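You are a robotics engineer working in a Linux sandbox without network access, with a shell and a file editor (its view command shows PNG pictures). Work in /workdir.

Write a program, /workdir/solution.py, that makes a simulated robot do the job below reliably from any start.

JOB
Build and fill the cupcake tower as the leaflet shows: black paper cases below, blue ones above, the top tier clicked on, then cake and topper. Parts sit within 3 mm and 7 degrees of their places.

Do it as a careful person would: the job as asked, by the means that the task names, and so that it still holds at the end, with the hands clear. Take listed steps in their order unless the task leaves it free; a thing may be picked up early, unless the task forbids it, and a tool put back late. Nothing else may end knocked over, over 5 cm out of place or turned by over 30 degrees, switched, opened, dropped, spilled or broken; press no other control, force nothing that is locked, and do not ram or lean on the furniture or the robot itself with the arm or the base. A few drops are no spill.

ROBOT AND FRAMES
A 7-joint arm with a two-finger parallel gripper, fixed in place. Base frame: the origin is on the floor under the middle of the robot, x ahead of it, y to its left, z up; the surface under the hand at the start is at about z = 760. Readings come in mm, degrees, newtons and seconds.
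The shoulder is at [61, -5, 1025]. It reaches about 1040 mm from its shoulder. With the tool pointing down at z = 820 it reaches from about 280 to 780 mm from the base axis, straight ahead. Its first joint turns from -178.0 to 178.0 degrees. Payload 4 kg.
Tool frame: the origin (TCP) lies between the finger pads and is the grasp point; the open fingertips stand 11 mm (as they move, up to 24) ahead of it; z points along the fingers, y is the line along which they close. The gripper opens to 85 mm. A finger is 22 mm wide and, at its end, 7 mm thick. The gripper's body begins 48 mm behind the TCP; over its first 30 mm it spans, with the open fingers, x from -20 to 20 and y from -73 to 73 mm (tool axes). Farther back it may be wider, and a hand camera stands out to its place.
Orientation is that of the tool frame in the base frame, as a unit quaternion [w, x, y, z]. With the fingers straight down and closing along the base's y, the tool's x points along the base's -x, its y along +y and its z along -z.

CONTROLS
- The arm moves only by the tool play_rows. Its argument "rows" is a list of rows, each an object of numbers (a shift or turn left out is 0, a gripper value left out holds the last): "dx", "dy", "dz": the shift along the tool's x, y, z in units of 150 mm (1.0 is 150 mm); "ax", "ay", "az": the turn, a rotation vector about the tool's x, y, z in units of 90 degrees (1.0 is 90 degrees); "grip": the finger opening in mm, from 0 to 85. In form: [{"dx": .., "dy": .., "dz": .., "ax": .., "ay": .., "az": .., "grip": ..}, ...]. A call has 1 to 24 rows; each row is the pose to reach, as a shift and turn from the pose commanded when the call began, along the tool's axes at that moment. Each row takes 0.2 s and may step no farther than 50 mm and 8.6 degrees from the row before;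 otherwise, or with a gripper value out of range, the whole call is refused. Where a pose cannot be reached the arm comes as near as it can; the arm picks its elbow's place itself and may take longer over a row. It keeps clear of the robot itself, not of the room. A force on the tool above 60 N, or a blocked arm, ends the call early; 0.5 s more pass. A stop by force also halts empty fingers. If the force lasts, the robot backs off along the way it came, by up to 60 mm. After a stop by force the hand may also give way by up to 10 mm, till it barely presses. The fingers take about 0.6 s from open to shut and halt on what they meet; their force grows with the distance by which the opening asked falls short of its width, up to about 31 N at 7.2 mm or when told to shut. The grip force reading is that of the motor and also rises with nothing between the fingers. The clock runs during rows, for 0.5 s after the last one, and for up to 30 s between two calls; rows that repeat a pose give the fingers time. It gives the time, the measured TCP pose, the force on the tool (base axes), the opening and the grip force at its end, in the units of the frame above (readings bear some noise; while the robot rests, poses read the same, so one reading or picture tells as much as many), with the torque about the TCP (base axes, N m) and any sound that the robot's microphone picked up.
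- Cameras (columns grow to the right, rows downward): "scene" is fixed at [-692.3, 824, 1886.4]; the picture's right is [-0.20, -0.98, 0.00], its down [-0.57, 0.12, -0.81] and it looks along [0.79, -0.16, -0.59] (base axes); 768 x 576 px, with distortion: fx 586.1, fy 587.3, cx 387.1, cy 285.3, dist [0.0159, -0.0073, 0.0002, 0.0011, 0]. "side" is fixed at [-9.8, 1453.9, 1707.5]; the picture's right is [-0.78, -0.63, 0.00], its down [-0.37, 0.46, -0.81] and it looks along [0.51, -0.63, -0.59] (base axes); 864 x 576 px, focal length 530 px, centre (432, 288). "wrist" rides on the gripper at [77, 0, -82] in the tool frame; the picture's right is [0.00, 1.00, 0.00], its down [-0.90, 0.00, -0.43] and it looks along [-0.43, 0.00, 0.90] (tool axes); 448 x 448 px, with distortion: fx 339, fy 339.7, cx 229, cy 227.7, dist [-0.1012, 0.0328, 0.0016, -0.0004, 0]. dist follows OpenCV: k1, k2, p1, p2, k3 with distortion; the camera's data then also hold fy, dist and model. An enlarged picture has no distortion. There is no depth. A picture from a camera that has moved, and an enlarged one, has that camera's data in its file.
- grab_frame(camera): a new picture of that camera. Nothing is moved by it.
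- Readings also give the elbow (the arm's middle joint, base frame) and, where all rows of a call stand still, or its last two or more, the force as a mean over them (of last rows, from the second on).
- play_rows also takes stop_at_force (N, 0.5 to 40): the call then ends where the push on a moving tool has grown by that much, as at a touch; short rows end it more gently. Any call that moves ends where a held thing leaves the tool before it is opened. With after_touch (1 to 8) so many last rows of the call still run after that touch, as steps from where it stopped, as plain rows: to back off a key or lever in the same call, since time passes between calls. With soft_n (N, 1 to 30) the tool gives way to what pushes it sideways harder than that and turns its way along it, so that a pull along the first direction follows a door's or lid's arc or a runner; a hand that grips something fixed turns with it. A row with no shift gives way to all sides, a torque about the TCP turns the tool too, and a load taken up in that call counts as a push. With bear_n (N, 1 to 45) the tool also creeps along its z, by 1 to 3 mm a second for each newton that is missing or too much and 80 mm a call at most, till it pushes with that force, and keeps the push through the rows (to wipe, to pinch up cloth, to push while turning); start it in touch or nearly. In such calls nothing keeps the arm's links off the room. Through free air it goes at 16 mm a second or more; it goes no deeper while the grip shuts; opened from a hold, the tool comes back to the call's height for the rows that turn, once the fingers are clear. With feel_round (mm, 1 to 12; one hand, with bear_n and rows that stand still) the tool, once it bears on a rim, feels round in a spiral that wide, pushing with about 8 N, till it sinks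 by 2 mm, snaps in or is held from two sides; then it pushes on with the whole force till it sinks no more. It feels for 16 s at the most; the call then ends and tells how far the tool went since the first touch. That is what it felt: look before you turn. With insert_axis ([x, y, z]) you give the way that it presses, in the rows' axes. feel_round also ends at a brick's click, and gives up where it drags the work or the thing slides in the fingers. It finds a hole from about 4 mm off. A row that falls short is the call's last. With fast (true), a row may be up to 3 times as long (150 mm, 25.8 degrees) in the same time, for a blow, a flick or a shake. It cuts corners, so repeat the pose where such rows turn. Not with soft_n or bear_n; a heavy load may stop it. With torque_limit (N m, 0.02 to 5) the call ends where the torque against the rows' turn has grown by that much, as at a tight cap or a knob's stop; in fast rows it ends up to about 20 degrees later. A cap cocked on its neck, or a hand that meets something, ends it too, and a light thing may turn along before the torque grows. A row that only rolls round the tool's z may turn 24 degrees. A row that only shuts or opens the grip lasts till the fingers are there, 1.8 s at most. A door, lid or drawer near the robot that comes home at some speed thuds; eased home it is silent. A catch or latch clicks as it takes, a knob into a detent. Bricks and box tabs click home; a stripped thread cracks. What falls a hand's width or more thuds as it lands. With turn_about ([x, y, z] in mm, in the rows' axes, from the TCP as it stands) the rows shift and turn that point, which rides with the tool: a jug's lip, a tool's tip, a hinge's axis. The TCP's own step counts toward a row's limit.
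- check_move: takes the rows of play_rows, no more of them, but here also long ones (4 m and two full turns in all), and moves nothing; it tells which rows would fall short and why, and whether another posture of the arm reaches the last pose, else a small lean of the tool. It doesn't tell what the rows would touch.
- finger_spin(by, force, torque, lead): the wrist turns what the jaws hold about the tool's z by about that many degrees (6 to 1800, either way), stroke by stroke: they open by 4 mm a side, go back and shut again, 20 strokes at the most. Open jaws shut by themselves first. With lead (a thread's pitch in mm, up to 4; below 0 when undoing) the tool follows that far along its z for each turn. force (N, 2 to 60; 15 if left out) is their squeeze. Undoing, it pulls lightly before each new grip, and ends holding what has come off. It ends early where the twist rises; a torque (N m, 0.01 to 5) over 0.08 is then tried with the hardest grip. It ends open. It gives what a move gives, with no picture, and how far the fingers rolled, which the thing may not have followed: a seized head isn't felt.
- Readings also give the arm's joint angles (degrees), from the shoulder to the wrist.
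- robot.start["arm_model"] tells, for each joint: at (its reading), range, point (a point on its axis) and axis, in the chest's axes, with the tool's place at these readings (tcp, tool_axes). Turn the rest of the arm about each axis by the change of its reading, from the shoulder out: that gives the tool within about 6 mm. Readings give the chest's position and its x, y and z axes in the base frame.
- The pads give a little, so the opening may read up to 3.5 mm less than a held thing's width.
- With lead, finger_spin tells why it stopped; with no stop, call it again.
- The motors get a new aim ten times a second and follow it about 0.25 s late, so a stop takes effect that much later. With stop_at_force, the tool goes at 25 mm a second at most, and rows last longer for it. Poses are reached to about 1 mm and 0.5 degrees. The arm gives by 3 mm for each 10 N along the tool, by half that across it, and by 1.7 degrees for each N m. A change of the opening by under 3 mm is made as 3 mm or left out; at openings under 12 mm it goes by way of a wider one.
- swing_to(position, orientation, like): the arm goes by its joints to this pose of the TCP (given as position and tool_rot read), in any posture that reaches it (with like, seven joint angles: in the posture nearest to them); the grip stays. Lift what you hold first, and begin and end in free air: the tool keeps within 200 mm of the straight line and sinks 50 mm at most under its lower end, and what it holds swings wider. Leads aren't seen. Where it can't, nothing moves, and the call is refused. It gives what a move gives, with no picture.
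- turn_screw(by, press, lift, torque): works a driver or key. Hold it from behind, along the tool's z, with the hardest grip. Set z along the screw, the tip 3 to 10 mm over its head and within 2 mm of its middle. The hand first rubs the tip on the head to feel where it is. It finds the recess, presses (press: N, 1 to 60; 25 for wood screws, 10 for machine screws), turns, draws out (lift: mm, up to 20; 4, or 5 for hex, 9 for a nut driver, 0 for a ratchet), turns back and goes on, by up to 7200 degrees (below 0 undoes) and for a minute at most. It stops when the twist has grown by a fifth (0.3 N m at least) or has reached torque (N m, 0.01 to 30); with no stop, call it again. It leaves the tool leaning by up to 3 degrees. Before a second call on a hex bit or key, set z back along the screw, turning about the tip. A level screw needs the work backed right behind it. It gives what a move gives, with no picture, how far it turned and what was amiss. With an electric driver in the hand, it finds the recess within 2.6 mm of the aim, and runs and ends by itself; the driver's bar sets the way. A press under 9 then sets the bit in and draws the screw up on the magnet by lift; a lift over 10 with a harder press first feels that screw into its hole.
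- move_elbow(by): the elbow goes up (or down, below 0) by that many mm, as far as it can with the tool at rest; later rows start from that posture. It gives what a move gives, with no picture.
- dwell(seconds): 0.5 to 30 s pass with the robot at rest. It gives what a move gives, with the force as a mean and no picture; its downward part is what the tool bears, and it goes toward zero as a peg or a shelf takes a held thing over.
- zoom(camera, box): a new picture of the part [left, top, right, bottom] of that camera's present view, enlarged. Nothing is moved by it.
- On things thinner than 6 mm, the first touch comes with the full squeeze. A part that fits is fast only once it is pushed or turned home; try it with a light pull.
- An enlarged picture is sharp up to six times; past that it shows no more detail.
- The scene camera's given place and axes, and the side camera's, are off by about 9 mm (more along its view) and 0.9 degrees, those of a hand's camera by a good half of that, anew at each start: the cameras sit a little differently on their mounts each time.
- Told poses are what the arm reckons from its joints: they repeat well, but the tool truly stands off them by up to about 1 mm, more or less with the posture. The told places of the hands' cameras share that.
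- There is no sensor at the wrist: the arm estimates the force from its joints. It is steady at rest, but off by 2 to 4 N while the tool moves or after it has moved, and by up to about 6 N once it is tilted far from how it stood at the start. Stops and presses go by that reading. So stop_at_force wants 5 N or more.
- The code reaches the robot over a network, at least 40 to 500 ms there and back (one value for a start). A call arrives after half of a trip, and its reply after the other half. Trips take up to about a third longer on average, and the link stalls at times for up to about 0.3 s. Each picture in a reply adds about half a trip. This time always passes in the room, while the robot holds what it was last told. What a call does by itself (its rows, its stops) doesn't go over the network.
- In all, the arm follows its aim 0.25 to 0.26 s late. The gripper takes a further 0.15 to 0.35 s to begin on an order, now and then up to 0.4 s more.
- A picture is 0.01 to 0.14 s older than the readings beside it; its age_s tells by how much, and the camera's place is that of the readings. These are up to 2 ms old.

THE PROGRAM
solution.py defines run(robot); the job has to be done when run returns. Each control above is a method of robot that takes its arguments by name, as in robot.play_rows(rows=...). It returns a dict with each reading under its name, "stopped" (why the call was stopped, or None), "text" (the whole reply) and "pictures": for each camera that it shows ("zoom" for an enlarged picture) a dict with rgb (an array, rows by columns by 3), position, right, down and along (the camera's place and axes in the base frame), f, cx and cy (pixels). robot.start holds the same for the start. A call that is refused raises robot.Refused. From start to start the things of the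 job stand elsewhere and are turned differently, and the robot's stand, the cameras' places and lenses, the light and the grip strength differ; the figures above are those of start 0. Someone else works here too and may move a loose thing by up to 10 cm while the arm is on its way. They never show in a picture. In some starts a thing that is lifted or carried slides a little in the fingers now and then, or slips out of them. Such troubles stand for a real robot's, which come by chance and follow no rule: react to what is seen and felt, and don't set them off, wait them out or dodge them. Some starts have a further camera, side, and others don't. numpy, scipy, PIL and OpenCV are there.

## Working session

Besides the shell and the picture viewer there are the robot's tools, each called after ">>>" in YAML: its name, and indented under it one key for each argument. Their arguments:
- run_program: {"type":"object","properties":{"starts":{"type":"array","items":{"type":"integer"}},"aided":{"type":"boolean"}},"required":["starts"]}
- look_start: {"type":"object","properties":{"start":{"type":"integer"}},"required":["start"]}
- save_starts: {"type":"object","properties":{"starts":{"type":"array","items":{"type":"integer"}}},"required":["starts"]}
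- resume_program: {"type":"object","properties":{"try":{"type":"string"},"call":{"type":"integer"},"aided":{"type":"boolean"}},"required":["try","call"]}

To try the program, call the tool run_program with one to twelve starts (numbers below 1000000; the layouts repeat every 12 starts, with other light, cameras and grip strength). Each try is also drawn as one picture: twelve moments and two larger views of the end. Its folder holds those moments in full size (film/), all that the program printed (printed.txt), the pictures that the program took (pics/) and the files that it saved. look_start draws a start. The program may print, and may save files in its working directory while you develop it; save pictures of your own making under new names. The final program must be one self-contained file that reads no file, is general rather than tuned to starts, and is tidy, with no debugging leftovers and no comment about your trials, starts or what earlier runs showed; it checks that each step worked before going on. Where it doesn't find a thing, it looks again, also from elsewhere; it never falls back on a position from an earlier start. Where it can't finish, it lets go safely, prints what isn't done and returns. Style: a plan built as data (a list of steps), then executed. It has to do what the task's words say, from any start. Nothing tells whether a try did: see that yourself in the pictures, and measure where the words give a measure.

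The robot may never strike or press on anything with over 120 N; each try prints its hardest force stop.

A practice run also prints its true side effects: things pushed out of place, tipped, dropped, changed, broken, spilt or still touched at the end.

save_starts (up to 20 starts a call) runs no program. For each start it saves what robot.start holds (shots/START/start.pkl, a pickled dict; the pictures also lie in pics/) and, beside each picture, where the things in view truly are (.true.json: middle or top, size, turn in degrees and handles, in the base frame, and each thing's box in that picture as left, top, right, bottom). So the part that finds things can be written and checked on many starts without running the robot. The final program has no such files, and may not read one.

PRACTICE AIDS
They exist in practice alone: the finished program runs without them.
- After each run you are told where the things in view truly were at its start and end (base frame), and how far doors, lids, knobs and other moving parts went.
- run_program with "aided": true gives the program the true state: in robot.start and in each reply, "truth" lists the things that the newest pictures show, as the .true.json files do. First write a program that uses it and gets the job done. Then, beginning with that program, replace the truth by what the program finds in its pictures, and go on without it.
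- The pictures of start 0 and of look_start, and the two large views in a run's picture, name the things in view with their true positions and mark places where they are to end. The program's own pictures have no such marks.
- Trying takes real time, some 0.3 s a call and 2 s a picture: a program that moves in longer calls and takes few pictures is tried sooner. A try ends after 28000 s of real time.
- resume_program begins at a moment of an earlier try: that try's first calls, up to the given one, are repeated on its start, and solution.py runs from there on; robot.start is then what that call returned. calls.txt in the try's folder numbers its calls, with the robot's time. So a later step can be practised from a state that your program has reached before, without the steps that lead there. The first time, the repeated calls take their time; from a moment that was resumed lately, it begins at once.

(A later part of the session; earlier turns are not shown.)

```bash
cd /workdir && sed -n 1,330p solution.py
```

```text
"""Builds and fills the cupcake tower.

The leaflet is a list of steps (make_plan). Each part is found, and followed in the fingers, by fitting its shape to
enlarged pictures from the hand's camera; a step counts as done once its part is seen to sit right.
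"""
import copy
import itertools
from collections import Counter
from contextlib import suppress
from dataclasses import dataclass, field, replace
from functools import cached_property

import cv2
import numpy as np
from scipy.ndimage import distance_transform_edt, gaussian_filter1d, map_coordinates
from scipy.spatial.transform import Rotation

# ---------------------------------------------------------------- poses (4 x 4; mm, degrees)

X, Y, Z = np.eye(3)


def pose(at=(0, 0, 0), turn=(0, 0, 0)):
    """A pose from a place and a rotation vector."""
    T = np.eye(4)
    T[:3, :3] = Rotation.from_rotvec(np.asarray(turn, float), degrees=True).as_matrix()
    T[:3, 3] = at
    return T


def spin(angle):
    return pose(turn=Z * angle)


def placed(T, at):
    """The orientation of T at another place."""
    T = T.copy()
    T[:3, 3] = at
    return T


def raised(T, height):
    return placed(T, T[:3, 3] + Z * height)


def inv(T):
    return np.linalg.inv(T)


def apply(T, points):
    return np.asarray(points, float) @ T[:3, :3].T + T[:3, 3]


def turn_of(T):
    return Rotation.from_matrix(T[:3, :3]).as_rotvec(degrees=True)


def mended(T):
    """The true pose that is nearest to a slightly skewed one."""
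    return pose(T[:3, 3], turn_of(T))


def norm(v):
    return np.linalg.norm(v, axis=-1)


def unit(v):
    return v / np.maximum(norm(v), 1e-9)[..., None]


def angle_between(a, b):
    return np.degrees(2 * np.arctan2(norm(unit(a) - unit(b)), norm(unit(a) + unit(b))))


def tilt_of(T):
    return angle_between(T[:3, 2], Z)


def bearing(v):
    return np.degrees(np.arctan2(v[1], v[0]))


def heading(angle):
    angle = np.radians(angle)
    return np.stack([np.cos(angle), np.sin(angle), np.zeros_like(angle)], -1)


def wrap(angle, period=360.0):
    return (angle + period / 2) % period - period / 2


def aligned(T, axis):
    """T turned the shortest way, in place, so that its z lies along the axis."""
    turn = unit(np.cross(T[:3, 2], axis) + 1e-9 * T[:3, 0]) * angle_between(T[:3, 2], axis)
    return placed(pose(turn=turn) @ T, T[:3, 3])


def around(centre, radius, step):
    """Places on a level grid within the radius."""
    steps = np.arange(-(radius // step), radius // step + 1) * step
    offsets = np.stack(np.meshgrid(steps, steps, 0), -1).reshape(-1, 3)
    return centre + offsets[norm(offsets) <= radius]


def outside(*gaps):
    """Distance to a body from the distances to its square-set faces."""
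    gaps = np.stack(gaps)
    return np.sqrt(np.sum(np.maximum(gaps, 0) ** 2, 0)) + np.minimum(gaps.max(0), 0)


# ---------------------------------------------------------------- shapes

WHITE, RED, SKY, NAVY, BLACK, TAN, FLORAL, SHADE, BACKGROUND, CLOTH, UNKNOWN, TRIM = range(12)
PAINT = np.array([(225, 220, 215), (205, 35, 35), (130, 180, 210), (25, 30, 75), (35, 30, 35), (270, 225, 155),
                  (95, 125, 180), (150, 145, 140), (110, 120, 125), (15, 100, 240), (0, 0, 0), (0, 0, 0)], float)
PAINT = np.c_[PAINT, 130 * (np.arange(len(PAINT)) == FLORAL)]       # red, green, blue and how patterned it is
FLORAL_ON_SKY = np.array([2.3, -4.6, 2.3, .05])                     # in any light, a well is greener than a blue case


class Lathe:
    """A turned surface: corners (radius, height, colour of the stretch that follows), about the z of a frame.

    holes: (x, y, radius) of what is cut out. stripes: the width in degrees of four red stripes.
    """

    def __init__(self, corners, frame=np.eye(4), holes=(), stripes=0.0):
        corners = np.array(corners, float)
        self.corners, self.colours = corners[:, :2], corners[:-1, 2].astype(int)
        self.frame, self.into = frame, inv(frame)
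        self.holes, self.stripes = holes, stripes

    def cast(self, eye, rays):
        """Distance to the first hit of each ray, and the colour there."""
        o, d = apply(self.into, eye), (rays @ self.into[:3, :3].T)[:, None, :]
        start, step = self.corners[:-1], np.diff(self.corners, axis=0)
        nr, nz = unit(step)[:, 1], -unit(step)[:, 0]
        level = nr * start[:, 0] + nz * start[:, 1]
        rest = level - nz * o[2]
        a = nr ** 2 * (d[..., 0] ** 2 + d[..., 1] ** 2) - (nz * d[..., 2]) ** 2
        b = nr ** 2 * (o[0] * d[..., 0] + o[1] * d[..., 1]) + rest * nz * d[..., 2]
        c = nr ** 2 * (o[0] ** 2 + o[1] ** 2) - rest ** 2
        root = np.sqrt(np.maximum(b * b - a * c, 0))
        t = np.stack([-b - root, -b + root]) / np.where(np.abs(a) < 1e-12, 1e-12, a)
        x, y, z = (o[k] + t * d[..., k] for k in range(3))
        r = np.hypot(x, y)
        share = ((r - start[:, 0]) * step[:, 0] + (z - start[:, 1]) * step[:, 1]) / norm(step) ** 2
        hit = (t > 0) & (share >= 0) & (share <= 1) & (np.abs(nr * r + nz * z - level) < 1e-2)
        for hx, hy, radius in self.holes:
            hit &= np.hypot(x - hx, y - hy) > radius
        t = np.where(hit, t, np.inf).min(axis=0)
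        depth, colour = t.min(axis=1), self.colours[t.argmin(axis=1)]
        if self.stripes:
            p = o + np.where(np.isfinite(depth), depth, 0)[:, None] * d[:, 0]
            colour = np.where(np.abs(wrap(bearing(p.T), 90)) < self.stripes / 2, RED, colour)
        return depth, colour

    def edges(self, eye, spacing):
        """Where edges may show from the eye: rows of (place along the profile, azimuth, runs round the axis)."""
        o, rows = apply(self.into, eye), []
        for i, (r, _) in enumerate(self.corners):
            count = int(min(2 * np.pi * r / spacing, 120))
            rows += [(i, 2 * np.pi * k / count, 1) for k in range(count)]
        for i, (start, step) in enumerate(zip(self.corners, np.diff(self.corners, axis=0))):
            if abs(step[1]) > 1e-6:
                reach = (start[0] + step[0] / step[1] * (o[2] - start[1])) / max(np.hypot(o[0], o[1]), 1e-6)
                count = int(round(norm(step) / spacing)) * (abs(reach) < 1)
                rows += [(i + (k + .5) / count, np.arctan2(o[1], o[0]) + side * np.arccos(reach), 0)
                         for k in range(count) for side in (-1, 1)]
            if self.stripes:
                rows += [(i + .5, np.radians(90 * k + side * self.stripes / 2), 0) for k in range(4) for side in (-1, 1)]
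        return np.array(rows).reshape(-1, 3)

    def points(self, along, azimuth):
        r, z = (np.interp(along, np.arange(len(self.corners)), column) for column in self.corners.T)
        return apply(self.frame, np.stack([r * np.cos(azimuth), r * np.sin(azimuth), z], -1))


def cast(lathes, T, eye, rays):
    """First hits of rays on a shape that stands at T."""
    depth, colour = np.full(len(rays), np.inf), np.full(len(rays), BACKGROUND)
    eye, rays = apply(inv(T), eye), rays @ inv(T)[:3, :3].T
    for lathe in lathes:
        d, c = lathe.cast(eye, rays)
        depth, colour = np.minimum(d, depth), np.where(d < depth, c, colour)
    return depth, colour


# ---------------------------------------------------------------- the parts (origin under the middle, z up)

WELL_RADIUS, WELL_DEPTH, PEG_SIDE, PEG_HEIGHT = 19.4, 5.0, 14.0, 12.0


@dataclass
class Hold:
    """Where the fingers take a part."""
    height: float
    width: float
    dip: float              # how far the fingertips reach past that height
    squeeze: float = 0.0    # the opening that is asked for
    sides: tuple = None     # the turns about its axis from which it can be taken; None: any
    rolls: tuple = (0,)     # a ring between the fingers can roll, and can be taken rolled by so much
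    shifts: tuple = (0,)    # how far from the middle of the fingers it may be taken
    gape: float = None      # the opening with which the fingers come to it


@dataclass(eq=False)
class Kind:
    name: str
    lathes: list            # how it looks
    solids: list            # the room it takes: cylinders (radius, from height, to height)
    holds: tuple = ()       # the best one first
    rests: tuple = ()       # how else than upright it may rest: (tilt, height of the origin, turn about its axis)
    yaws: tuple = (0,)      # the turns about its axis at which its outline differs
    beads: list = None      # red spots on top, which show how it is turned
    soft: bool = False
    twins: tuple = ()       # other poses in which it looks much the same

    @property
    def shows_turn(self):
        return len(self.yaws) > 1 or self.beads is not None

    @property
    def height(self):
        return max(top for _, _, top in self.solids)

    @property
    def size(self):
        return np.hypot(max(radius for radius, _, _ in self.solids), self.height / 2)

    def twins_of(self, T):
        """The other poses that a lying part could be mistaken to have."""
        return [T @ twin for twin in self.twins if tilt_of(T) > 45 and tilt_of(T @ twin) < 110]


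@dataclass(eq=False)
class Thing:
    kind: Kind
    pose: np.ndarray
    seated: bool = False

    @property
    def middle(self):
        return apply(self.pose, Z * self.kind.height / 2)

    def move_to(self, T):
        """Takes a new pose. A lying cake keeps its roll: that shows poorly, and counts only once it is upright."""
        self.pose = aligned(placed(self.pose, T[:3, 3]), T[:3, 2]) if self.kind.soft and tilt_of(T) > 45 else T

    def distance(self, points):
        """How far the points are outside it."""
        p = apply(inv(self.pose), points)
        r = np.hypot(p[..., 0], p[..., 1])
        return np.min([outside(r - radius, np.abs(p[..., 2] - (low + high) / 2) - (high - low) / 2)
                       for radius, low, high in self.kind.solids], axis=0)

    def hull(self, margin=0.0):
        """Points all over it."""
        return apply(self.pose, [r * heading(a) + Z * z for radius, low, high in self.kind.solids
                                 for r in np.arange(radius + margin, 0, -22) for z in (low, (low + high) / 2, high + margin)
                                 for a in np.linspace(0, 360, max(6, int(r / 2.5)), endpoint=False)])


def wells(count, radius, first):
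    return [radius * heading(first + 360 / count * k) for k in range(count)]


def square_peg(height):
    return [(10, height, UNKNOWN), (10, height + PEG_HEIGHT, UNKNOWN), (0, height + PEG_HEIGHT, UNKNOWN)]


def plate(radius, low, high):
    return [(0, low, SHADE), (radius, low, RED), (radius, high, RED), (radius - .45, high, WHITE)]


def tier(radius, top, hub, places):
    body = plate(radius, top - 10, top) + [(16.5, top, UNKNOWN), (16.5, hub, UNKNOWN)] + square_peg(hub)
    well = [(0, top - WELL_DEPTH, SKY), (WELL_RADIUS, top - WELL_DEPTH, SHADE), (WELL_RADIUS, top, SHADE)]
    return [Lathe(body, holes=[(x, y, WELL_RADIUS) for x, y, _ in places])] + [Lathe(well, pose(p)) for p in places]


def pillar(name, band, peg):
    body = [(0, 0, SHADE), (16, 0, WHITE), (16, 16, WHITE), (13.5, 20.5, WHITE), (13.5, 26.1, band),
            (13.5, 42.1, WHITE), (13.5, 51.8, WHITE), (16, 56, WHITE), (16, 62.2, WHITE)]
    return Kind(name, [Lathe(body + peg)], [(16, 0, 62), (10, 62, peg[-1][1])], [Hold(59, 32, 19)], [(90, 16, 0)],
                twins=[pose(Z * 68.2, X * 180)])


def cupcake(name, case, icing):
    paper = [(0, .5, case), (17.95, .5, case), (22.35, 28.4, icing), (0, 28.4, icing)]
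    swirl = [(20, -3, icing), (22.5, 2.3, icing), (21.2, 5.2, icing), (16.7, 10.5, UNKNOWN), (17, 17, UNKNOWN),
             (12, 20, TRIM), (0, 20, TRIM)]
    rope = np.array([(-3.3, 3.65, 50.05), (1, 11.65, 50), (6.5, -2.1, 47.5), (13.3, -8.7, 43.5)])
    return Kind(name, [Lathe(paper), Lathe(swirl, pose((-.75, 0, 30), (5, -.8, 0)))], [(23, 0, 40), (19, 40, 55)],
                [Hold(30, 45, 16, 40.7)], [(81, 17.5, 0), (125, 39, 0)], beads=rope, soft=True)


def life_ring():
    tube = [(13 + 5 * x, 4.05 * y, WHITE) for x, y, _ in heading(np.arange(10, 371, 20))]
    stick = [(0, 0, WHITE), (2, 0, WHITE), (2, 5, UNKNOWN), (2, 18, WHITE), (2, 33, WHITE)]       # partly in a stand
    return [Lathe(tube, pose(Z * 50, X * 90) @ spin(45), stripes=40), Lathe(stick)]


BOTTOM_WELLS, MIDDLE_WELLS = wells(6, 76.1, 0), wells(4, 52.1, 45)
BOTTOM = Kind("bottom tier", tier(104.65, 28, 36, BOTTOM_WELLS), [(105, 0, 28), (16, 28, 36), (10, 36, 48)],
              yaws=range(0, 60, 12))
MIDDLE = Kind("middle tier", tier(78.6, 10, 24, MIDDLE_WELLS), [(79, 0, 10), (16, 10, 24), (10, 24, 36)],
              [Hold(19, 32, 6)], yaws=range(0, 90, 15))
TOP = Kind("top tier", [Lathe(plate(42.5, 12, 20) + [(6.4, 20, WHITE), (6.4, 38, WHITE), (4.4, 40, WHITE), (0, 40, WHITE)])],
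           [(16, 0, 12), (43, 12, 20), (6.4, 20, 40)], [Hold(33, 13, 10)], [(25, 0, 0)])
RED_PILLAR = pillar("red banded pillar", RED, square_peg(62.2))
BLUE_PILLAR = pillar("blue banded pillar", NAVY, [(6.6, 62.2, WHITE), (6.6, 69, WHITE), (4.6, 71.2, WHITE), (0, 71.2, WHITE)])
CHOCOLATE = cupcake("cupcake in a black case", BLACK, TAN)
VANILLA = cupcake("cupcake in a blue case", FLORAL, WHITE)
CAKE = Kind("cake", [Lathe([(0, 0, SHADE), (27.55, 0, UNKNOWN), (29.5, 1.5, UNKNOWN), (28.9, 2.6, SHADE), (27.55, 3.9, WHITE),
                            (27.55, 39, WHITE), (26, 42.5, WHITE), (23, 44, WHITE), (2.55, 44, BLACK), (0, 44, BLACK)])],
            [(28.5, 0, 44)], [Hold(26, 55, 16, 49.5)], [(14, 3, 0), (90, 27.5, 0)], soft=True)
TOPPER = Kind("topper", life_ring(), [(2, 0, 32), (18, 32, 68)],
              [Hold(50, 8.3, 14, 3, (0, 180)), Hold(50, 36, 8, 31, (90, 270), (0, 15, -15)),
               Hold(50, 36, 2, 31, (90, 270), (0, 15, -15, 30, -30, 45, -45), (0, 9, -9))],
              [(88, 3, 90), (76, 4, 0)], range(0, 180, 22),
              twins=[pose(Z * 50, Y * turn) @ pose(-Z * 50) for turn in (90, 180, 270)])


# ---------------------------------------------------------------- pictures

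class View:
    """An enlarged (so undistorted) picture with its camera."""

    def __init__(self, picture, mount=np.eye(4), hidden=(), white=None, blur=4.0):
        self.told = np.eye(4)
```

>>> run_program:
  starts: [236,237,238,239,240,241,242,243,244,245,246,247]
  aided: false

```text
start 236: the program ran to its end; ended at 1078 s after 479 calls; force stops 0; side effects: none; picture: runs/066_start236/film.png
truly, at the start (base frame, mm): bottom tier middle [444.0, 476.0, 784.0], turned -47.0 degrees; mini chocolate cupcake middle [192.0, 785.0, 793.0], turned -80.0 degrees; mini chocolate cupcake middle [300.0, 678.0, 793.0], turned -43.0 degrees; mini chocolate cupcake middle [184.0, 667.0, 793.0], turned -110.0 degrees; mini chocolate cupcake middle [298.0, 557.0, 793.0], turned 45.0 degrees; mini chocolate cupcake middle [65.0, 687.0, 793.0], turned 47.0 degrees; mini chocolate cupcake middle [140.0, 564.0, 793.0], turned -72.0 degrees; mini vanilla cupcake middle [246.0, 731.0, 793.0], turned -68.0 degrees; mini vanilla cupcake middle [138.0, 731.0, 793.0], turned -31.0 degrees; mini vanilla cupcake middle [246.0, 624.0, 793.0], turned -64.0 degrees; mini vanilla cupcake middle [246.0, 516.0, 793.0], turned -27.0 degrees; red banded pillar middle [566.0, 144.0, 806.0], turned -87.0 degrees; blue banded pillar middle [757.0, 61.0, 776.0], turned -134.0 degrees; middle tier middle [599.0, 295.0, 787.0], turned -45.0 degrees; little iced cake middle [648.0, 155.0, 791.0], turned 134.0 degrees; life ring topper middle [650.0, 83.0, 804.0], turned -45.0 degrees
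truly, at the end (base frame, mm): bottom tier middle [444.0, 476.0, 784.0], turned -47.0 degrees; mini chocolate cupcake middle [421.0, 404.0, 807.0], turned -47.0 degrees; mini chocolate cupcake middle [370.0, 461.0, 807.0], turned -48.0 degrees; mini chocolate cupcake middle [393.0, 532.0, 807.0], turned -48.0 degrees; mini chocolate cupcake middle [466.0, 549.0, 807.0], turned -48.0 degrees; mini chocolate cupcake middle [496.0, 420.0, 807.0], turned -48.0 degrees; mini chocolate cupcake middle [519.0, 493.0, 807.0], turned -47.0 degrees; mini vanilla cupcake middle [497.0, 475.0, 887.0], turned -48.0 degrees; mini vanilla cupcake middle [444.0, 425.0, 887.0], turned -48.0 degrees; mini vanilla cupcake middle [393.0, 477.0, 887.0], turned -48.0 degrees; mini vanilla cupcake middle [446.0, 527.0, 887.0], turned -47.0 degrees; red banded pillar middle [445.0, 476.0, 833.0], turned -47.0 degrees; blue banded pillar middle [444.0, 476.0, 917.0], turned -136.0 degrees; middle tier middle [445.0, 476.0, 876.0], turned -46.0 degrees; little iced cake middle [445.0, 476.0, 986.0], turned 132.0 degrees; life ring topper middle [442.0, 476.0, 1023.0], turned -47.0 degrees
Looking again, as the cupcake in a black case is no longer where it was.
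The tower is built, and each part was seen to sit right.

start 237: the program ran to its end; ended at 976 s after 491 calls; force stops 0; side effects: none; picture: runs/066_start237/film.png
truly, at the start (base frame, mm): bottom tier middle [446.0, 415.0, 784.0], turned -45.0 degrees; mini chocolate cupcake middle [122.0, 746.0, 793.0], turned -79.0 degrees; mini chocolate cupcake middle [232.0, 641.0, 793.0], turned -42.0 degrees; mini chocolate cupcake middle [80.0, 581.0, 793.0], turned -17.0 degrees; mini chocolate cupcake middle [301.0, 548.0, 793.0], turned 37.0 degrees; mini chocolate cupcake middle [17.0, 636.0, 793.0], turned -71.0 degrees; mini chocolate cupcake middle [127.0, 531.0, 793.0], turned -34.0 degrees; mini vanilla cupcake middle [126.0, 638.0, 793.0], turned -171.0 degrees; mini vanilla cupcake middle [42.0, 703.0, 793.0], turned -129.0 degrees; mini vanilla cupcake middle [179.0, 586.0, 793.0], turned -63.0 degrees; mini vanilla cupcake middle [228.0, 406.0, 781.0], turned -175.0 degrees; red banded pillar middle [460.0, 162.0, 806.0], turned 102.0 degrees; blue banded pillar middle [533.0, 130.0, 804.0], turned -42.0 degrees; middle tier middle [601.0, 235.0, 787.0], turned -42.0 degrees; little iced cake middle [595.0, 64.0, 791.0], turned 172.0 degrees; life ring topper middle [663.0, 26.0, 804.0], turned -42.0 degrees
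truly, at the end (base frame, mm): bottom tier middle [446.0, 415.0, 784.0], turned -45.0 degrees; mini chocolate cupcake middle [426.0, 343.0, 807.0], turned -44.0 degrees; mini chocolate cupcake middle [466.0, 489.0, 807.0], turned -46.0 degrees; mini chocolate cupcake middle [500.0, 362.0, 807.0], turned -44.0 degrees; mini chocolate cupcake middle [520.0, 436.0, 807.0], turned -46.0 degrees; mini chocolate cupcake middle [393.0, 470.0, 807.0], turned -45.0 degrees; mini chocolate cupcake middle [372.0, 396.0, 807.0], turned -45.0 degrees; mini vanilla cupcake middle [447.0, 466.0, 887.0], turned -44.0 degrees; mini vanilla cupcake middle [447.0, 365.0, 887.0], turned -48.0 degrees; mini vanilla cupcake middle [396.0, 416.0, 887.0], turned -45.0 degrees; mini vanilla cupcake middle [499.0, 415.0, 887.0], turned -45.0 degrees; red banded pillar middle [447.0, 415.0, 833.0], turned 135.0 degrees; blue banded pillar middle [447.0, 415.0, 917.0], turned -135.0 degrees; middle tier middle [447.0, 415.0, 876.0], turned -45.0 degrees; little iced cake middle [447.0, 415.0, 986.0], turned 170.0 degrees; life ring topper middle [446.0, 414.0, 1023.0], turned -45.0 degrees
Looking again, as the cupcake in a blue case is no longer where it was.
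The tower is built, and each part was seen to sit right.

start 238: the program ran to its end; ended at 907 s after 472 calls; force stops 0; side effects: none; picture: runs/066_start238/film.png
truly, at the start (base frame, mm): bottom tier middle [507.0, 418.0, 784.0], turned -49.0 degrees; mini chocolate cupcake middle [178.0, 728.0, 793.0], turned 6.0 degrees; mini chocolate cupcake middle [326.0, 634.0, 793.0], turned -40.0 degrees; mini chocolate cupcake middle [219.0, 627.0, 793.0], turned -73.0 degrees; mini chocolate cupcake middle [362.0, 518.0, 793.0], turned -106.0 degrees; mini chocolate cupcake middle [153.0, 585.0, 793.0], turned -166.0 degrees; mini chocolate cupcake middle [210.0, 505.0, 793.0], turned 73.0 degrees; mini vanilla cupcake middle [269.0, 684.0, 793.0], turned -65.0 degrees; mini vanilla cupcake middle [36.0, 664.0, 781.0], turned 55.0 degrees; mini vanilla cupcake middle [275.0, 577.0, 793.0], turned -61.0 degrees; mini vanilla cupcake middle [297.0, 456.0, 793.0], turned -72.0 degrees; red banded pillar middle [543.0, 197.0, 806.0], turned -45.0 degrees; blue banded pillar middle [593.0, 115.0, 804.0], turned 135.0 degrees; middle tier middle [663.0, 252.0, 787.0], turned -45.0 degrees; little iced cake middle [655.0, 78.0, 791.0], turned -147.0 degrees; life ring topper middle [714.0, 40.0, 804.0], turned -45.0 degrees
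truly, at the end (base frame, mm): bottom tier middle [507.0, 418.0, 784.0], turned -49.0 degrees; mini chocolate cupcake middle [483.0, 346.0, 807.0], turned -49.0 degrees; mini chocolate cupcake middle [531.0, 490.0, 807.0], turned -48.0 degrees; mini chocolate cupcake middle [433.0, 404.0, 807.0], turned -48.0 degrees; mini chocolate cupcake middle [558.0, 361.0, 807.0], turned -50.0 degrees; mini chocolate cupcake middle [581.0, 433.0, 807.0], turned -49.0 degrees; mini chocolate cupcake middle [457.0, 476.0, 807.0], turned -50.0 degrees; mini vanilla cupcake middle [504.0, 368.0, 887.0], turned -50.0 degrees; mini vanilla cupcake middle [559.0, 416.0, 887.0], turned -51.0 degrees; mini vanilla cupcake middle [456.0, 422.0, 887.0], turned -50.0 degrees; mini vanilla cupcake middle [511.0, 471.0, 887.0], turned -50.0 degrees; red banded pillar middle [507.0, 418.0, 833.0], turned 42.0 degrees; blue banded pillar middle [507.0, 419.0, 917.0], turned -137.0 degrees; middle tier middle [507.0, 419.0, 876.0], turned -48.0 degrees; little iced cake middle [507.0, 418.0, 986.0], turned -151.0 degrees; life ring topper middle [509.0, 417.0, 1023.0], turned -48.0 degrees
The tower is built, and each part was seen to sit right.

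start 239: the program ran to its end; ended at 998 s after 448 calls; force stops 0; side effects: none; picture: runs/066_start239/film.png
truly, at the start (base frame, mm): bottom tier middle [492.0, 429.0, 784.0], turned -43.0 degrees; mini chocolate cupcake middle [228.0, 750.0, 793.0], turned -80.0 degrees; mini chocolate cupcake middle [335.0, 642.0, 793.0], turned -43.0 degrees; mini chocolate cupcake middle [228.0, 642.0, 793.0], turned -76.0 degrees; mini chocolate cupcake middle [165.0, 565.0, 793.0], turned 39.0 degrees; mini chocolate cupcake middle [100.0, 602.0, 793.0], turned 114.0 degrees; mini chocolate cupcake middle [224.0, 479.0, 793.0], turned 30.0 degrees; mini vanilla cupcake middle [298.0, 448.0, 793.0], turned -50.0 degrees; mini vanilla cupcake middle [174.0, 696.0, 793.0], turned -31.0 degrees; mini vanilla cupcake middle [281.0, 588.0, 793.0], turned -64.0 degrees; mini vanilla cupcake middle [337.0, 519.0, 793.0], turned 171.0 degrees; red banded pillar middle [461.0, 260.0, 776.0], turned -132.0 degrees; blue banded pillar middle [577.0, 120.0, 804.0], turned 175.0 degrees; middle tier middle [652.0, 254.0, 787.0], turned -43.0 degrees; little iced cake middle [676.0, 114.0, 791.0], turned -43.0 degrees; life ring topper middle [712.0, 45.0, 804.0], turned -43.0 degrees
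truly, at the end (base frame, mm): bottom tier middle [492.0, 429.0, 784.0], turned -43.0 degrees; mini chocolate cupcake middle [476.0, 355.0, 807.0], turned -42.0 degrees; mini chocolate cupcake middle [419.0, 406.0, 807.0], turned -43.0 degrees; mini chocolate cupcake middle [509.0, 503.0, 807.0], turned -43.0 degrees; mini chocolate cupcake middle [436.0, 481.0, 807.0], turned -42.0 degrees; mini chocolate cupcake middle [565.0, 451.0, 807.0], turned -43.0 degrees; mini chocolate cupcake middle [548.0, 378.0, 807.0], turned -42.0 degrees; mini vanilla cupcake middle [441.0, 425.0, 887.0], turned -42.0 degrees; mini vanilla cupcake middle [544.0, 430.0, 887.0], turned -41.0 degrees; mini vanilla cupcake middle [495.0, 378.0, 887.0], turned -42.0 degrees; mini vanilla cupcake middle [489.0, 480.0, 887.0], turned -42.0 degrees; red banded pillar middle [492.0, 428.0, 833.0], turned -132.0 degrees; blue banded pillar middle [492.0, 428.0, 917.0], turned -132.0 degrees; middle tier middle [492.0, 428.0, 876.0], turned -42.0 degrees; little iced cake middle [493.0, 427.0, 986.0], turned -40.0 degrees; life ring topper middle [493.0, 429.0, 1023.0], turned -43.0 degrees
The tower is built, and each part was seen to sit right.

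start 240: the program ran to its end; ended at 921 s after 490 calls; force stops 0; side effects: none; picture: runs/066_start240/film.png
truly, at the start (base frame, mm): bottom tier middle [424.0, 473.0, 784.0], turned -43.0 degrees; mini chocolate cupcake middle [163.0, 811.0, 793.0], turned -79.0 degrees; mini chocolate cupcake middle [272.0, 705.0, 793.0], turned -42.0 degrees; mini chocolate cupcake middle [119.0, 661.0, 793.0], turned -17.0 degrees; mini chocolate cupcake middle [297.0, 603.0, 793.0], turned 36.0 degrees; mini chocolate cupcake middle [26.0, 704.0, 793.0], turned 47.0 degrees; mini chocolate cupcake middle [166.0, 596.0, 793.0], turned -34.0 degrees; mini vanilla cupcake middle [217.0, 758.0, 793.0], turned -67.0 degrees; mini vanilla cupcake middle [110.0, 756.0, 793.0], turned -30.0 degrees; mini vanilla cupcake middle [219.0, 650.0, 793.0], turned -63.0 degrees; mini vanilla cupcake middle [196.0, 523.0, 793.0], turned 65.0 degrees; red banded pillar middle [537.0, 206.0, 806.0], turned 37.0 degrees; blue banded pillar middle [409.0, 278.0, 795.0], turned 32.0 degrees; middle tier middle [605.0, 307.0, 787.0], turned -46.0 degrees; little iced cake middle [583.0, 139.0, 791.0], turned 9.0 degrees; life ring topper middle [654.0, 94.0, 804.0], turned -46.0 degrees
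truly, at the end (base frame, mm): bottom tier middle [424.0, 473.0, 784.0], turned -43.0 degrees; mini chocolate cupcake middle [407.0, 398.0, 807.0], turned -42.0 degrees; mini chocolate cupcake middle [352.0, 451.0, 807.0], turned -43.0 degrees; mini chocolate cupcake middle [368.0, 525.0, 807.0], turned -43.0 degrees; mini chocolate cupcake middle [496.0, 496.0, 807.0], turned -43.0 degrees; mini chocolate cupcake middle [481.0, 423.0, 807.0], turned -44.0 degrees; mini chocolate cupcake middle [440.0, 547.0, 807.0], turned -44.0 degrees; mini vanilla cupcake middle [478.0, 476.0, 887.0], turned -43.0 degrees; mini vanilla cupcake middle [428.0, 422.0, 887.0], turned -43.0 degrees; mini vanilla cupcake middle [422.0, 524.0, 887.0], turned -43.0 degrees; mini vanilla cupcake middle [373.0, 470.0, 887.0], turned -45.0 degrees; red banded pillar middle [424.0, 473.0, 833.0], turned 138.0 degrees; blue banded pillar middle [425.0, 473.0, 917.0], turned 136.0 degrees; middle tier middle [425.0, 473.0, 876.0], turned -42.0 degrees; little iced cake middle [425.0, 473.0, 986.0], turned 12.0 degrees; life ring topper middle [426.0, 471.0, 1023.0], turned -42.0 degrees
Looking again, as the cupcake in a black case has slipped.
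The tower is built, and each part was seen to sit right.

start 241: the program ran to its end; ended at 823 s after 433 calls; force stops 0; side effects: none; picture: runs/066_start241/film.png
truly, at the start (base frame, mm): bottom tier middle [438.0, 496.0, 784.0], turned -46.0 degrees; mini chocolate cupcake middle [314.0, 622.0, 793.0], turned -50.0 degrees; mini chocolate cupcake middle [271.0, 695.0, 793.0], turned -48.0 degrees; mini chocolate cupcake middle [164.0, 703.0, 793.0], turned -81.0 degrees; mini chocolate cupcake middle [262.0, 588.0, 793.0], turned -44.0 degrees; mini chocolate cupcake middle [52.0, 690.0, 793.0], turned 85.0 degrees; mini chocolate cupcake middle [113.0, 616.0, 793.0], turned 156.0 degrees; mini vanilla cupcake middle [222.0, 753.0, 793.0], turned -73.0 degrees; mini vanilla cupcake middle [136.0, 819.0, 793.0], turned -89.0 degrees; mini vanilla cupcake middle [213.0, 645.0, 793.0], turned -69.0 degrees; mini vanilla cupcake middle [208.0, 501.0, 793.0], turned 170.0 degrees; red banded pillar middle [456.0, 244.0, 806.0], turned 88.0 degrees; blue banded pillar middle [525.0, 205.0, 804.0], turned -43.0 degrees; middle tier middle [595.0, 310.0, 787.0], turned -43.0 degrees; little iced cake middle [570.0, 129.0, 791.0], turned 106.0 degrees; life ring topper middle [655.0, 100.0, 804.0], turned -43.0 degrees
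truly, at the end (base frame, mm): bottom tier middle [438.0, 496.0, 784.0], turned -46.0 degrees; mini chocolate cupcake middle [458.0, 570.0, 807.0], turned -45.0 degrees; mini chocolate cupcake middle [364.0, 478.0, 807.0], turned -46.0 degrees; mini chocolate cupcake middle [418.0, 424.0, 807.0], turned -45.0 degrees; mini chocolate cupcake middle [385.0, 551.0, 807.0], turned -45.0 degrees; mini chocolate cupcake middle [513.0, 516.0, 807.0], turned -47.0 degrees; mini chocolate cupcake middle [492.0, 442.0, 807.0], turned -46.0 degrees; mini vanilla cupcake middle [439.0, 445.0, 887.0], turned -46.0 degrees; mini vanilla cupcake middle [491.0, 496.0, 887.0], turned -46.0 degrees; mini vanilla cupcake middle [389.0, 497.0, 887.0], turned -49.0 degrees; mini vanilla cupcake middle [440.0, 548.0, 887.0], turned -47.0 degrees; red banded pillar middle [439.0, 496.0, 833.0], turned 134.0 degrees; blue banded pillar middle [439.0, 496.0, 917.0], turned 42.0 degrees; middle tier middle [439.0, 496.0, 876.0], turned -46.0 degrees; little iced cake middle [440.0, 496.0, 986.0], turned -165.0 degrees; life ring topper middle [441.0, 495.0, 1023.0], turned -45.0 degrees
The tower is built, and each part was seen to sit right.

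start 242: the program ran to its end; ended at 968 s after 470 calls; force stops 0; side effects: none; picture: runs/066_start242/film.png
truly, at the start (base frame, mm): bottom tier middle [492.0, 411.0, 784.0], turned -43.0 degrees; mini chocolate cupcake middle [177.0, 581.0, 793.0], turned -140.0 degrees; mini chocolate cupcake middle [329.0, 623.0, 793.0], turned 144.0 degrees; mini chocolate cupcake middle [227.0, 642.0, 793.0], turned -76.0 degrees; mini chocolate cupcake middle [369.0, 539.0, 793.0], turned 13.0 degrees; mini chocolate cupcake middle [75.0, 629.0, 793.0], turned 81.0 degrees; mini chocolate cupcake middle [227.0, 535.0, 793.0], turned -35.0 degrees; mini vanilla cupcake middle [281.0, 696.0, 793.0], turned -68.0 degrees; mini vanilla cupcake middle [146.0, 788.0, 781.0], turned 88.0 degrees; mini vanilla cupcake middle [123.0, 701.0, 793.0], turned -157.0 degrees; mini vanilla cupcake middle [323.0, 470.0, 793.0], turned -29.0 degrees; red banded pillar middle [541.0, 192.0, 806.0], turned 51.0 degrees; blue banded pillar middle [605.0, 123.0, 804.0], turned -48.0 degrees; middle tier middle [685.0, 220.0, 787.0], turned -48.0 degrees; little iced cake middle [695.0, 78.0, 791.0], turned -48.0 degrees; life ring topper middle [724.0, 5.0, 804.0], turned -48.0 degrees
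truly, at the end (base frame, mm): bottom tier middle [492.0, 411.0, 784.0], turned -43.0 degrees; mini chocolate cupcake middle [419.0, 390.0, 807.0], turned -43.0 degrees; mini chocolate cupcake middle [547.0, 360.0, 807.0], turned -39.0 degrees; mini chocolate cupcake middle [475.0, 338.0, 807.0], turned -42.0 degrees; mini chocolate cupcake middle [437.0, 464.0, 807.0], turned -41.0 degrees; mini chocolate cupcake middle [566.0, 434.0, 807.0], turned -44.0 degrees; mini chocolate cupcake middle [509.0, 486.0, 807.0], turned -44.0 degrees; mini vanilla cupcake middle [495.0, 361.0, 887.0], turned -44.0 degrees; mini vanilla cupcake middle [545.0, 413.0, 887.0], turned -42.0 degrees; mini vanilla cupcake middle [440.0, 410.0, 887.0], turned -43.0 degrees; mini vanilla cupcake middle [491.0, 464.0, 887.0], turned -42.0 degrees; red banded pillar middle [493.0, 412.0, 833.0], turned 137.0 degrees; blue banded pillar middle [493.0, 412.0, 917.0], turned -132.0 degrees; middle tier middle [493.0, 412.0, 876.0], turned -44.0 degrees; little iced cake middle [493.0, 412.0, 986.0], turned -46.0 degrees; life ring topper middle [492.0, 411.0, 1023.0], turned -43.0 degrees
The tower is built, and each part was seen to sit right.

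start 243: the program ran to its end; ended at 1117 s after 555 calls; force stops 0; side effects: none; picture: runs/066_start243/film.png
truly, at the start (base frame, mm): bottom tier middle [366.0, 477.0, 784.0], turned -44.0 degrees; mini chocolate cupcake middle [100.0, 807.0, 793.0], turned -84.0 degrees; mini chocolate cupcake middle [198.0, 692.0, 793.0], turned -47.0 degrees; mini chocolate cupcake middle [28.0, 654.0, 793.0], turned 17.0 degrees; mini chocolate cupcake middle [190.0, 585.0, 793.0], turned -43.0 degrees; mini chocolate cupcake middle [-53.0, 787.0, 781.0], turned -138.0 degrees; mini chocolate cupcake middle [83.0, 593.0, 793.0], turned -39.0 degrees; mini vanilla cupcake middle [149.0, 749.0, 793.0], turned -72.0 degrees; mini vanilla cupcake middle [70.0, 727.0, 793.0], turned -153.0 degrees; mini vanilla cupcake middle [141.0, 642.0, 793.0], turned -68.0 degrees; mini vanilla cupcake middle [157.0, 508.0, 793.0], turned -52.0 degrees; red banded pillar middle [406.0, 250.0, 806.0], turned 46.0 degrees; blue banded pillar middle [448.0, 222.0, 804.0], turned -45.0 degrees; middle tier middle [521.0, 323.0, 787.0], turned -45.0 degrees; little iced cake middle [475.0, 132.0, 788.0], turned 95.0 degrees; life ring topper middle [573.0, 111.0, 804.0], turned -45.0 degrees
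truly, at the end (base frame, mm): bottom tier middle [366.0, 477.0, 784.0], turned -44.0 degrees; mini chocolate cupcake middle [293.0, 456.0, 807.0], turned -44.0 degrees; mini chocolate cupcake middle [311.0, 531.0, 807.0], turned -44.0 degrees; mini chocolate cupcake middle [439.0, 498.0, 807.0], turned -43.0 degrees; mini chocolate cupcake middle [420.0, 424.0, 807.0], turned -46.0 degrees; mini chocolate cupcake middle [348.0, 403.0, 807.0], turned -44.0 degrees; mini chocolate cupcake middle [385.0, 551.0, 807.0], turned -44.0 degrees; mini vanilla cupcake middle [366.0, 427.0, 887.0], turned -45.0 degrees; mini vanilla cupcake middle [418.0, 478.0, 887.0], turned -43.0 degrees; mini vanilla cupcake middle [367.0, 530.0, 887.0], turned -44.0 degrees; mini vanilla cupcake middle [315.0, 478.0, 887.0], turned -45.0 degrees; red banded pillar middle [366.0, 477.0, 833.0], turned 46.0 degrees; blue banded pillar middle [366.0, 479.0, 917.0], turned 44.0 degrees; middle tier middle [366.0, 478.0, 876.0], turned -45.0 degrees; little iced cake middle [366.0, 479.0, 986.0], turned 6.0 degrees; life ring topper middle [365.0, 478.0, 1023.0], turned -44.0 degrees
The cupcake in a black case doesn't sit right yet.
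Looking again, as the top tier has slipped.
The tower is built, and each part was seen to sit right.

start 244: the program ran to its end; ended at 992 s after 486 calls; force stops 0; side effects: none; picture: runs/066_start244/film.png
truly, at the start (base frame, mm): bottom tier middle [463.0, 449.0, 784.0], turned -46.0 degrees; mini chocolate cupcake middle [180.0, 664.0, 793.0], turned -127.0 degrees; mini chocolate cupcake middle [296.0, 666.0, 793.0], turned -44.0 degrees; mini chocolate cupcake middle [196.0, 526.0, 793.0], turned -66.0 degrees; mini chocolate cupcake middle [341.0, 593.0, 793.0], turned 49.0 degrees; mini chocolate cupcake middle [39.0, 670.0, 793.0], turned -10.0 degrees; mini chocolate cupcake middle [127.0, 620.0, 793.0], turned -139.0 degrees; mini vanilla cupcake middle [243.0, 721.0, 793.0], turned -69.0 degrees; mini vanilla cupcake middle [136.0, 723.0, 793.0], turned -32.0 degrees; mini vanilla cupcake middle [272.0, 563.0, 793.0], turned -15.0 degrees; mini vanilla cupcake middle [280.0, 438.0, 781.0], turned 38.0 degrees; red banded pillar middle [486.0, 231.0, 806.0], turned -179.0 degrees; blue banded pillar middle [542.0, 194.0, 804.0], turned -36.0 degrees; middle tier middle [631.0, 269.0, 787.0], turned -43.0 degrees; little iced cake middle [608.0, 87.0, 791.0], turned -23.0 degrees; life ring topper middle [691.0, 59.0, 804.0], turned -43.0 degrees
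truly, at the end (base frame, mm): bottom tier middle [463.0, 449.0, 784.0], turned -46.0 degrees; mini chocolate cupcake middle [390.0, 431.0, 807.0], turned -46.0 degrees; mini chocolate cupcake middle [441.0, 376.0, 807.0], turned -44.0 degrees; mini chocolate cupcake middle [410.0, 504.0, 807.0], turned -47.0 degrees; mini chocolate cupcake middle [485.0, 522.0, 807.0], turned -46.0 degrees; mini chocolate cupcake middle [516.0, 394.0, 807.0], turned -45.0 degrees; mini chocolate cupcake middle [537.0, 466.0, 807.0], turned -46.0 degrees; mini vanilla cupcake middle [463.0, 397.0, 887.0], turned -46.0 degrees; mini vanilla cupcake middle [412.0, 450.0, 887.0], turned -46.0 degrees; mini vanilla cupcake middle [465.0, 500.0, 887.0], turned -45.0 degrees; mini vanilla cupcake middle [515.0, 448.0, 887.0], turned -47.0 degrees; red banded pillar middle [463.0, 449.0, 833.0], turned -137.0 degrees; blue banded pillar middle [464.0, 449.0, 917.0], turned 47.0 degrees; middle tier middle [464.0, 449.0, 876.0], turned -46.0 degrees; little iced cake middle [464.0, 448.0, 986.0], turned -24.0 degrees; life ring topper middle [462.0, 448.0, 1023.0], turned -47.0 degrees
Looking again, as the top tier has slipped.
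The tower is built, and each part was seen to sit right.

start 245: the program ran to its end; ended at 800 s after 445 calls; force stops 0; side effects: none; picture: runs/066_start245/film.png
truly, at the start (base frame, mm): bottom tier middle [388.0, 460.0, 784.0], turned -51.0 degrees; mini chocolate cupcake middle [-21.0, 694.0, 793.0], turned -89.0 degrees; mini chocolate cupcake middle [205.0, 669.0, 793.0], turned -44.0 degrees; mini chocolate cupcake middle [79.0, 642.0, 793.0], turned 56.0 degrees; mini chocolate cupcake middle [200.0, 551.0, 793.0], turned -178.0 degrees; mini chocolate cupcake middle [47.0, 729.0, 793.0], turned -61.0 degrees; mini chocolate cupcake middle [95.0, 564.0, 793.0], turned -36.0 degrees; mini vanilla cupcake middle [153.0, 724.0, 793.0], turned -69.0 degrees; mini vanilla cupcake middle [21.0, 599.0, 793.0], turned 67.0 degrees; mini vanilla cupcake middle [150.0, 616.0, 793.0], turned -65.0 degrees; mini vanilla cupcake middle [143.0, 498.0, 793.0], turned 70.0 degrees; red banded pillar middle [493.0, 157.0, 806.0], turned 129.0 degrees; blue banded pillar middle [628.0, 172.0, 804.0], turned -100.0 degrees; middle tier middle [554.0, 279.0, 787.0], turned -45.0 degrees; little iced cake middle [412.0, 227.0, 791.0], turned 49.0 degrees; life ring topper middle [605.0, 67.0, 804.0], turned -45.0 degrees
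truly, at the end (base frame, mm): bottom tier middle [388.0, 460.0, 784.0], turned -51.0 degrees; mini chocolate cupcake middle [312.0, 447.0, 807.0], turned -51.0 degrees; mini chocolate cupcake middle [414.0, 532.0, 807.0], turned -51.0 degrees; mini chocolate cupcake middle [436.0, 402.0, 807.0], turned -52.0 degrees; mini chocolate cupcake middle [463.0, 473.0, 807.0], turned -50.0 degrees; mini chocolate cupcake middle [360.0, 389.0, 807.0], turned -50.0 degrees; mini chocolate cupcake middle [340.0, 518.0, 807.0], turned -51.0 degrees; mini vanilla cupcake middle [393.0, 513.0, 887.0], turned -50.0 degrees; mini vanilla cupcake middle [441.0, 456.0, 887.0], turned -52.0 degrees; mini vanilla cupcake middle [337.0, 466.0, 887.0], turned -49.0 degrees; mini vanilla cupcake middle [384.0, 410.0, 887.0], turned -52.0 degrees; red banded pillar middle [388.0, 460.0, 833.0], turned -141.0 degrees; blue banded pillar middle [388.0, 460.0, 917.0], turned -50.0 degrees; middle tier middle [388.0, 460.0, 876.0], turned 40.0 degrees; little iced cake middle [388.0, 460.0, 986.0], turned 44.0 degrees; life ring topper middle [390.0, 460.0, 1023.0], turned -50.0 degrees
The tower is built, and each part was seen to sit right.

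start 246: the program ran to its end; ended at 871 s after 482 calls; force stops 0; side effects: none; picture: runs/066_start246/film.png
truly, at the start (base frame, mm): bottom tier middle [347.0, 477.0, 784.0], turned -122.0 degrees; mini chocolate cupcake middle [80.0, 810.0, 793.0], turned -77.0 degrees; mini chocolate cupcake middle [192.0, 707.0, 793.0], turned -40.0 degrees; mini chocolate cupcake middle [85.0, 702.0, 793.0], turned -73.0 degrees; mini chocolate cupcake middle [215.0, 618.0, 793.0], turned 131.0 degrees; mini chocolate cupcake middle [-14.0, 675.0, 793.0], turned -11.0 degrees; mini chocolate cupcake middle [64.0, 567.0, 793.0], turned 70.0 degrees; mini vanilla cupcake middle [136.0, 759.0, 793.0], turned -65.0 degrees; mini vanilla cupcake middle [0.0, 780.0, 793.0], turned -161.0 degrees; mini vanilla cupcake middle [117.0, 624.0, 793.0], turned 32.0 degrees; mini vanilla cupcake middle [158.0, 544.0, 793.0], turned 53.0 degrees; red banded pillar middle [395.0, 253.0, 806.0], turned -46.0 degrees; blue banded pillar middle [430.0, 200.0, 804.0], turned 106.0 degrees; middle tier middle [516.0, 307.0, 787.0], turned -46.0 degrees; little iced cake middle [487.0, 161.0, 791.0], turned -136.0 degrees; life ring topper middle [563.0, 94.0, 804.0], turned -46.0 degrees
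truly, at the end (base frame, mm): bottom tier middle [347.0, 477.0, 784.0], turned -122.0 degrees; mini chocolate cupcake middle [271.0, 480.0, 807.0], turned -122.0 degrees; mini chocolate cupcake middle [311.0, 544.0, 807.0], turned -123.0 degrees; mini chocolate cupcake middle [387.0, 542.0, 807.0], turned -122.0 degrees; mini chocolate cupcake middle [307.0, 414.0, 807.0], turned -122.0 degrees; mini chocolate cupcake middle [423.0, 474.0, 807.0], turned -122.0 degrees; mini chocolate cupcake middle [383.0, 411.0, 807.0], turned -123.0 degrees; mini vanilla cupcake middle [397.0, 489.0, 887.0], turned -123.0 degrees; mini vanilla cupcake middle [358.0, 428.0, 887.0], turned -122.0 degrees; mini vanilla cupcake middle [297.0, 468.0, 887.0], turned -124.0 degrees; mini vanilla cupcake middle [337.0, 528.0, 887.0], turned -122.0 degrees; red banded pillar middle [347.0, 478.0, 833.0], turned -33.0 degrees; blue banded pillar middle [347.0, 478.0, 917.0], turned -127.0 degrees; middle tier middle [347.0, 478.0, 876.0], turned -33.0 degrees; little iced cake middle [347.0, 479.0, 986.0], turned -133.0 degrees; life ring topper middle [347.0, 480.0, 1023.0], turned 59.0 degrees
The tower is built, and each part was seen to sit right.

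start 247: the program ran to its end; ended at 1061 s after 544 calls; force stops 0; side effects: none; picture: runs/066_start247/film.png
truly, at the start (base frame, mm): bottom tier middle [525.0, 10.0, 784.0], turned -92.0 degrees; mini chocolate cupcake middle [591.0, 419.0, 793.0], turned -125.0 degrees; mini chocolate cupcake middle [591.0, 267.0, 793.0], turned -88.0 degrees; mini chocolate cupcake middle [407.0, 459.0, 793.0], turned 169.0 degrees; mini chocolate cupcake middle [538.0, 193.0, 793.0], turned 91.0 degrees; mini chocolate cupcake middle [408.0, 373.0, 793.0], turned 5.0 degrees; mini chocolate cupcake middle [429.0, 282.0, 793.0], turned 1.0 degrees; mini vanilla cupcake middle [505.0, 367.0, 793.0], turned 173.0 degrees; mini vanilla cupcake middle [513.0, 440.0, 793.0], turned 118.0 degrees; mini vanilla cupcake middle [515.0, 267.0, 793.0], turned -109.0 degrees; mini vanilla cupcake middle [434.0, 164.0, 793.0], turned 10.0 degrees; red banded pillar middle [426.0, -185.0, 806.0], turned 127.0 degrees; blue banded pillar middle [413.0, -256.0, 804.0], turned 60.0 degrees; middle tier middle [537.0, -225.0, 787.0], turned -93.0 degrees; little iced cake middle [445.0, -333.0, 791.0], turned -93.0 degrees; life ring topper middle [415.0, -405.0, 804.0], turned -93.0 degrees
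truly, at the end (base frame, mm): bottom tier middle [525.0, 10.0, 784.0], turned -92.0 degrees; mini chocolate cupcake middle [461.0, 50.0, 807.0], turned -93.0 degrees; mini chocolate cupcake middle [528.0, 86.0, 807.0], turned -92.0 degrees; mini chocolate cupcake middle [458.0, -25.0, 807.0], turned -91.0 degrees; mini chocolate cupcake middle [523.0, -67.0, 807.0], turned -92.0 degrees; mini chocolate cupcake middle [590.0, -30.0, 807.0], turned -91.0 degrees; mini chocolate cupcake middle [593.0, 46.0, 807.0], turned -93.0 degrees; mini vanilla cupcake middle [489.0, -25.0, 887.0], turned -92.0 degrees; mini vanilla cupcake middle [563.0, 45.0, 887.0], turned -91.0 degrees; mini vanilla cupcake middle [490.0, 46.0, 887.0], turned -91.0 degrees; mini vanilla cupcake middle [562.0, -27.0, 887.0], turned -92.0 degrees; red banded pillar middle [525.0, 10.0, 833.0], turned 179.0 degrees; blue banded pillar middle [526.0, 10.0, 917.0], turned 92.0 degrees; middle tier middle [526.0, 10.0, 876.0], turned -91.0 degrees; little iced cake middle [526.0, 10.0, 986.0], turned -95.0 degrees; life ring topper middle [527.0, 8.0, 1023.0], turned -91.0 degrees
Looking again, as the cupcake in a black case has slipped.
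Looking again, as the cupcake in a blue case is no longer where it was.
The tower is built, and each part was seen to sit right.
```

```bash
cd /workdir; ls runs/066_start236 runs/066_start236/film | head -40; ls runs/066_start236/pics | tail -5
```

```text
runs/066_start236:
calls.txt
film
film.png
pics
printed.txt
solution.py

runs/066_start236/film:
00_0s.png
01_38s.png
02_67s.png
03_138s.png
04_196s.png
05_251s.png
06_357s.png
07_445s.png
08_618s.png
09_849s.png
10_945s.png
11_1078s.png
522_zoom.png
527_zoom.json
527_zoom.png
531_zoom.json
531_zoom.png
```

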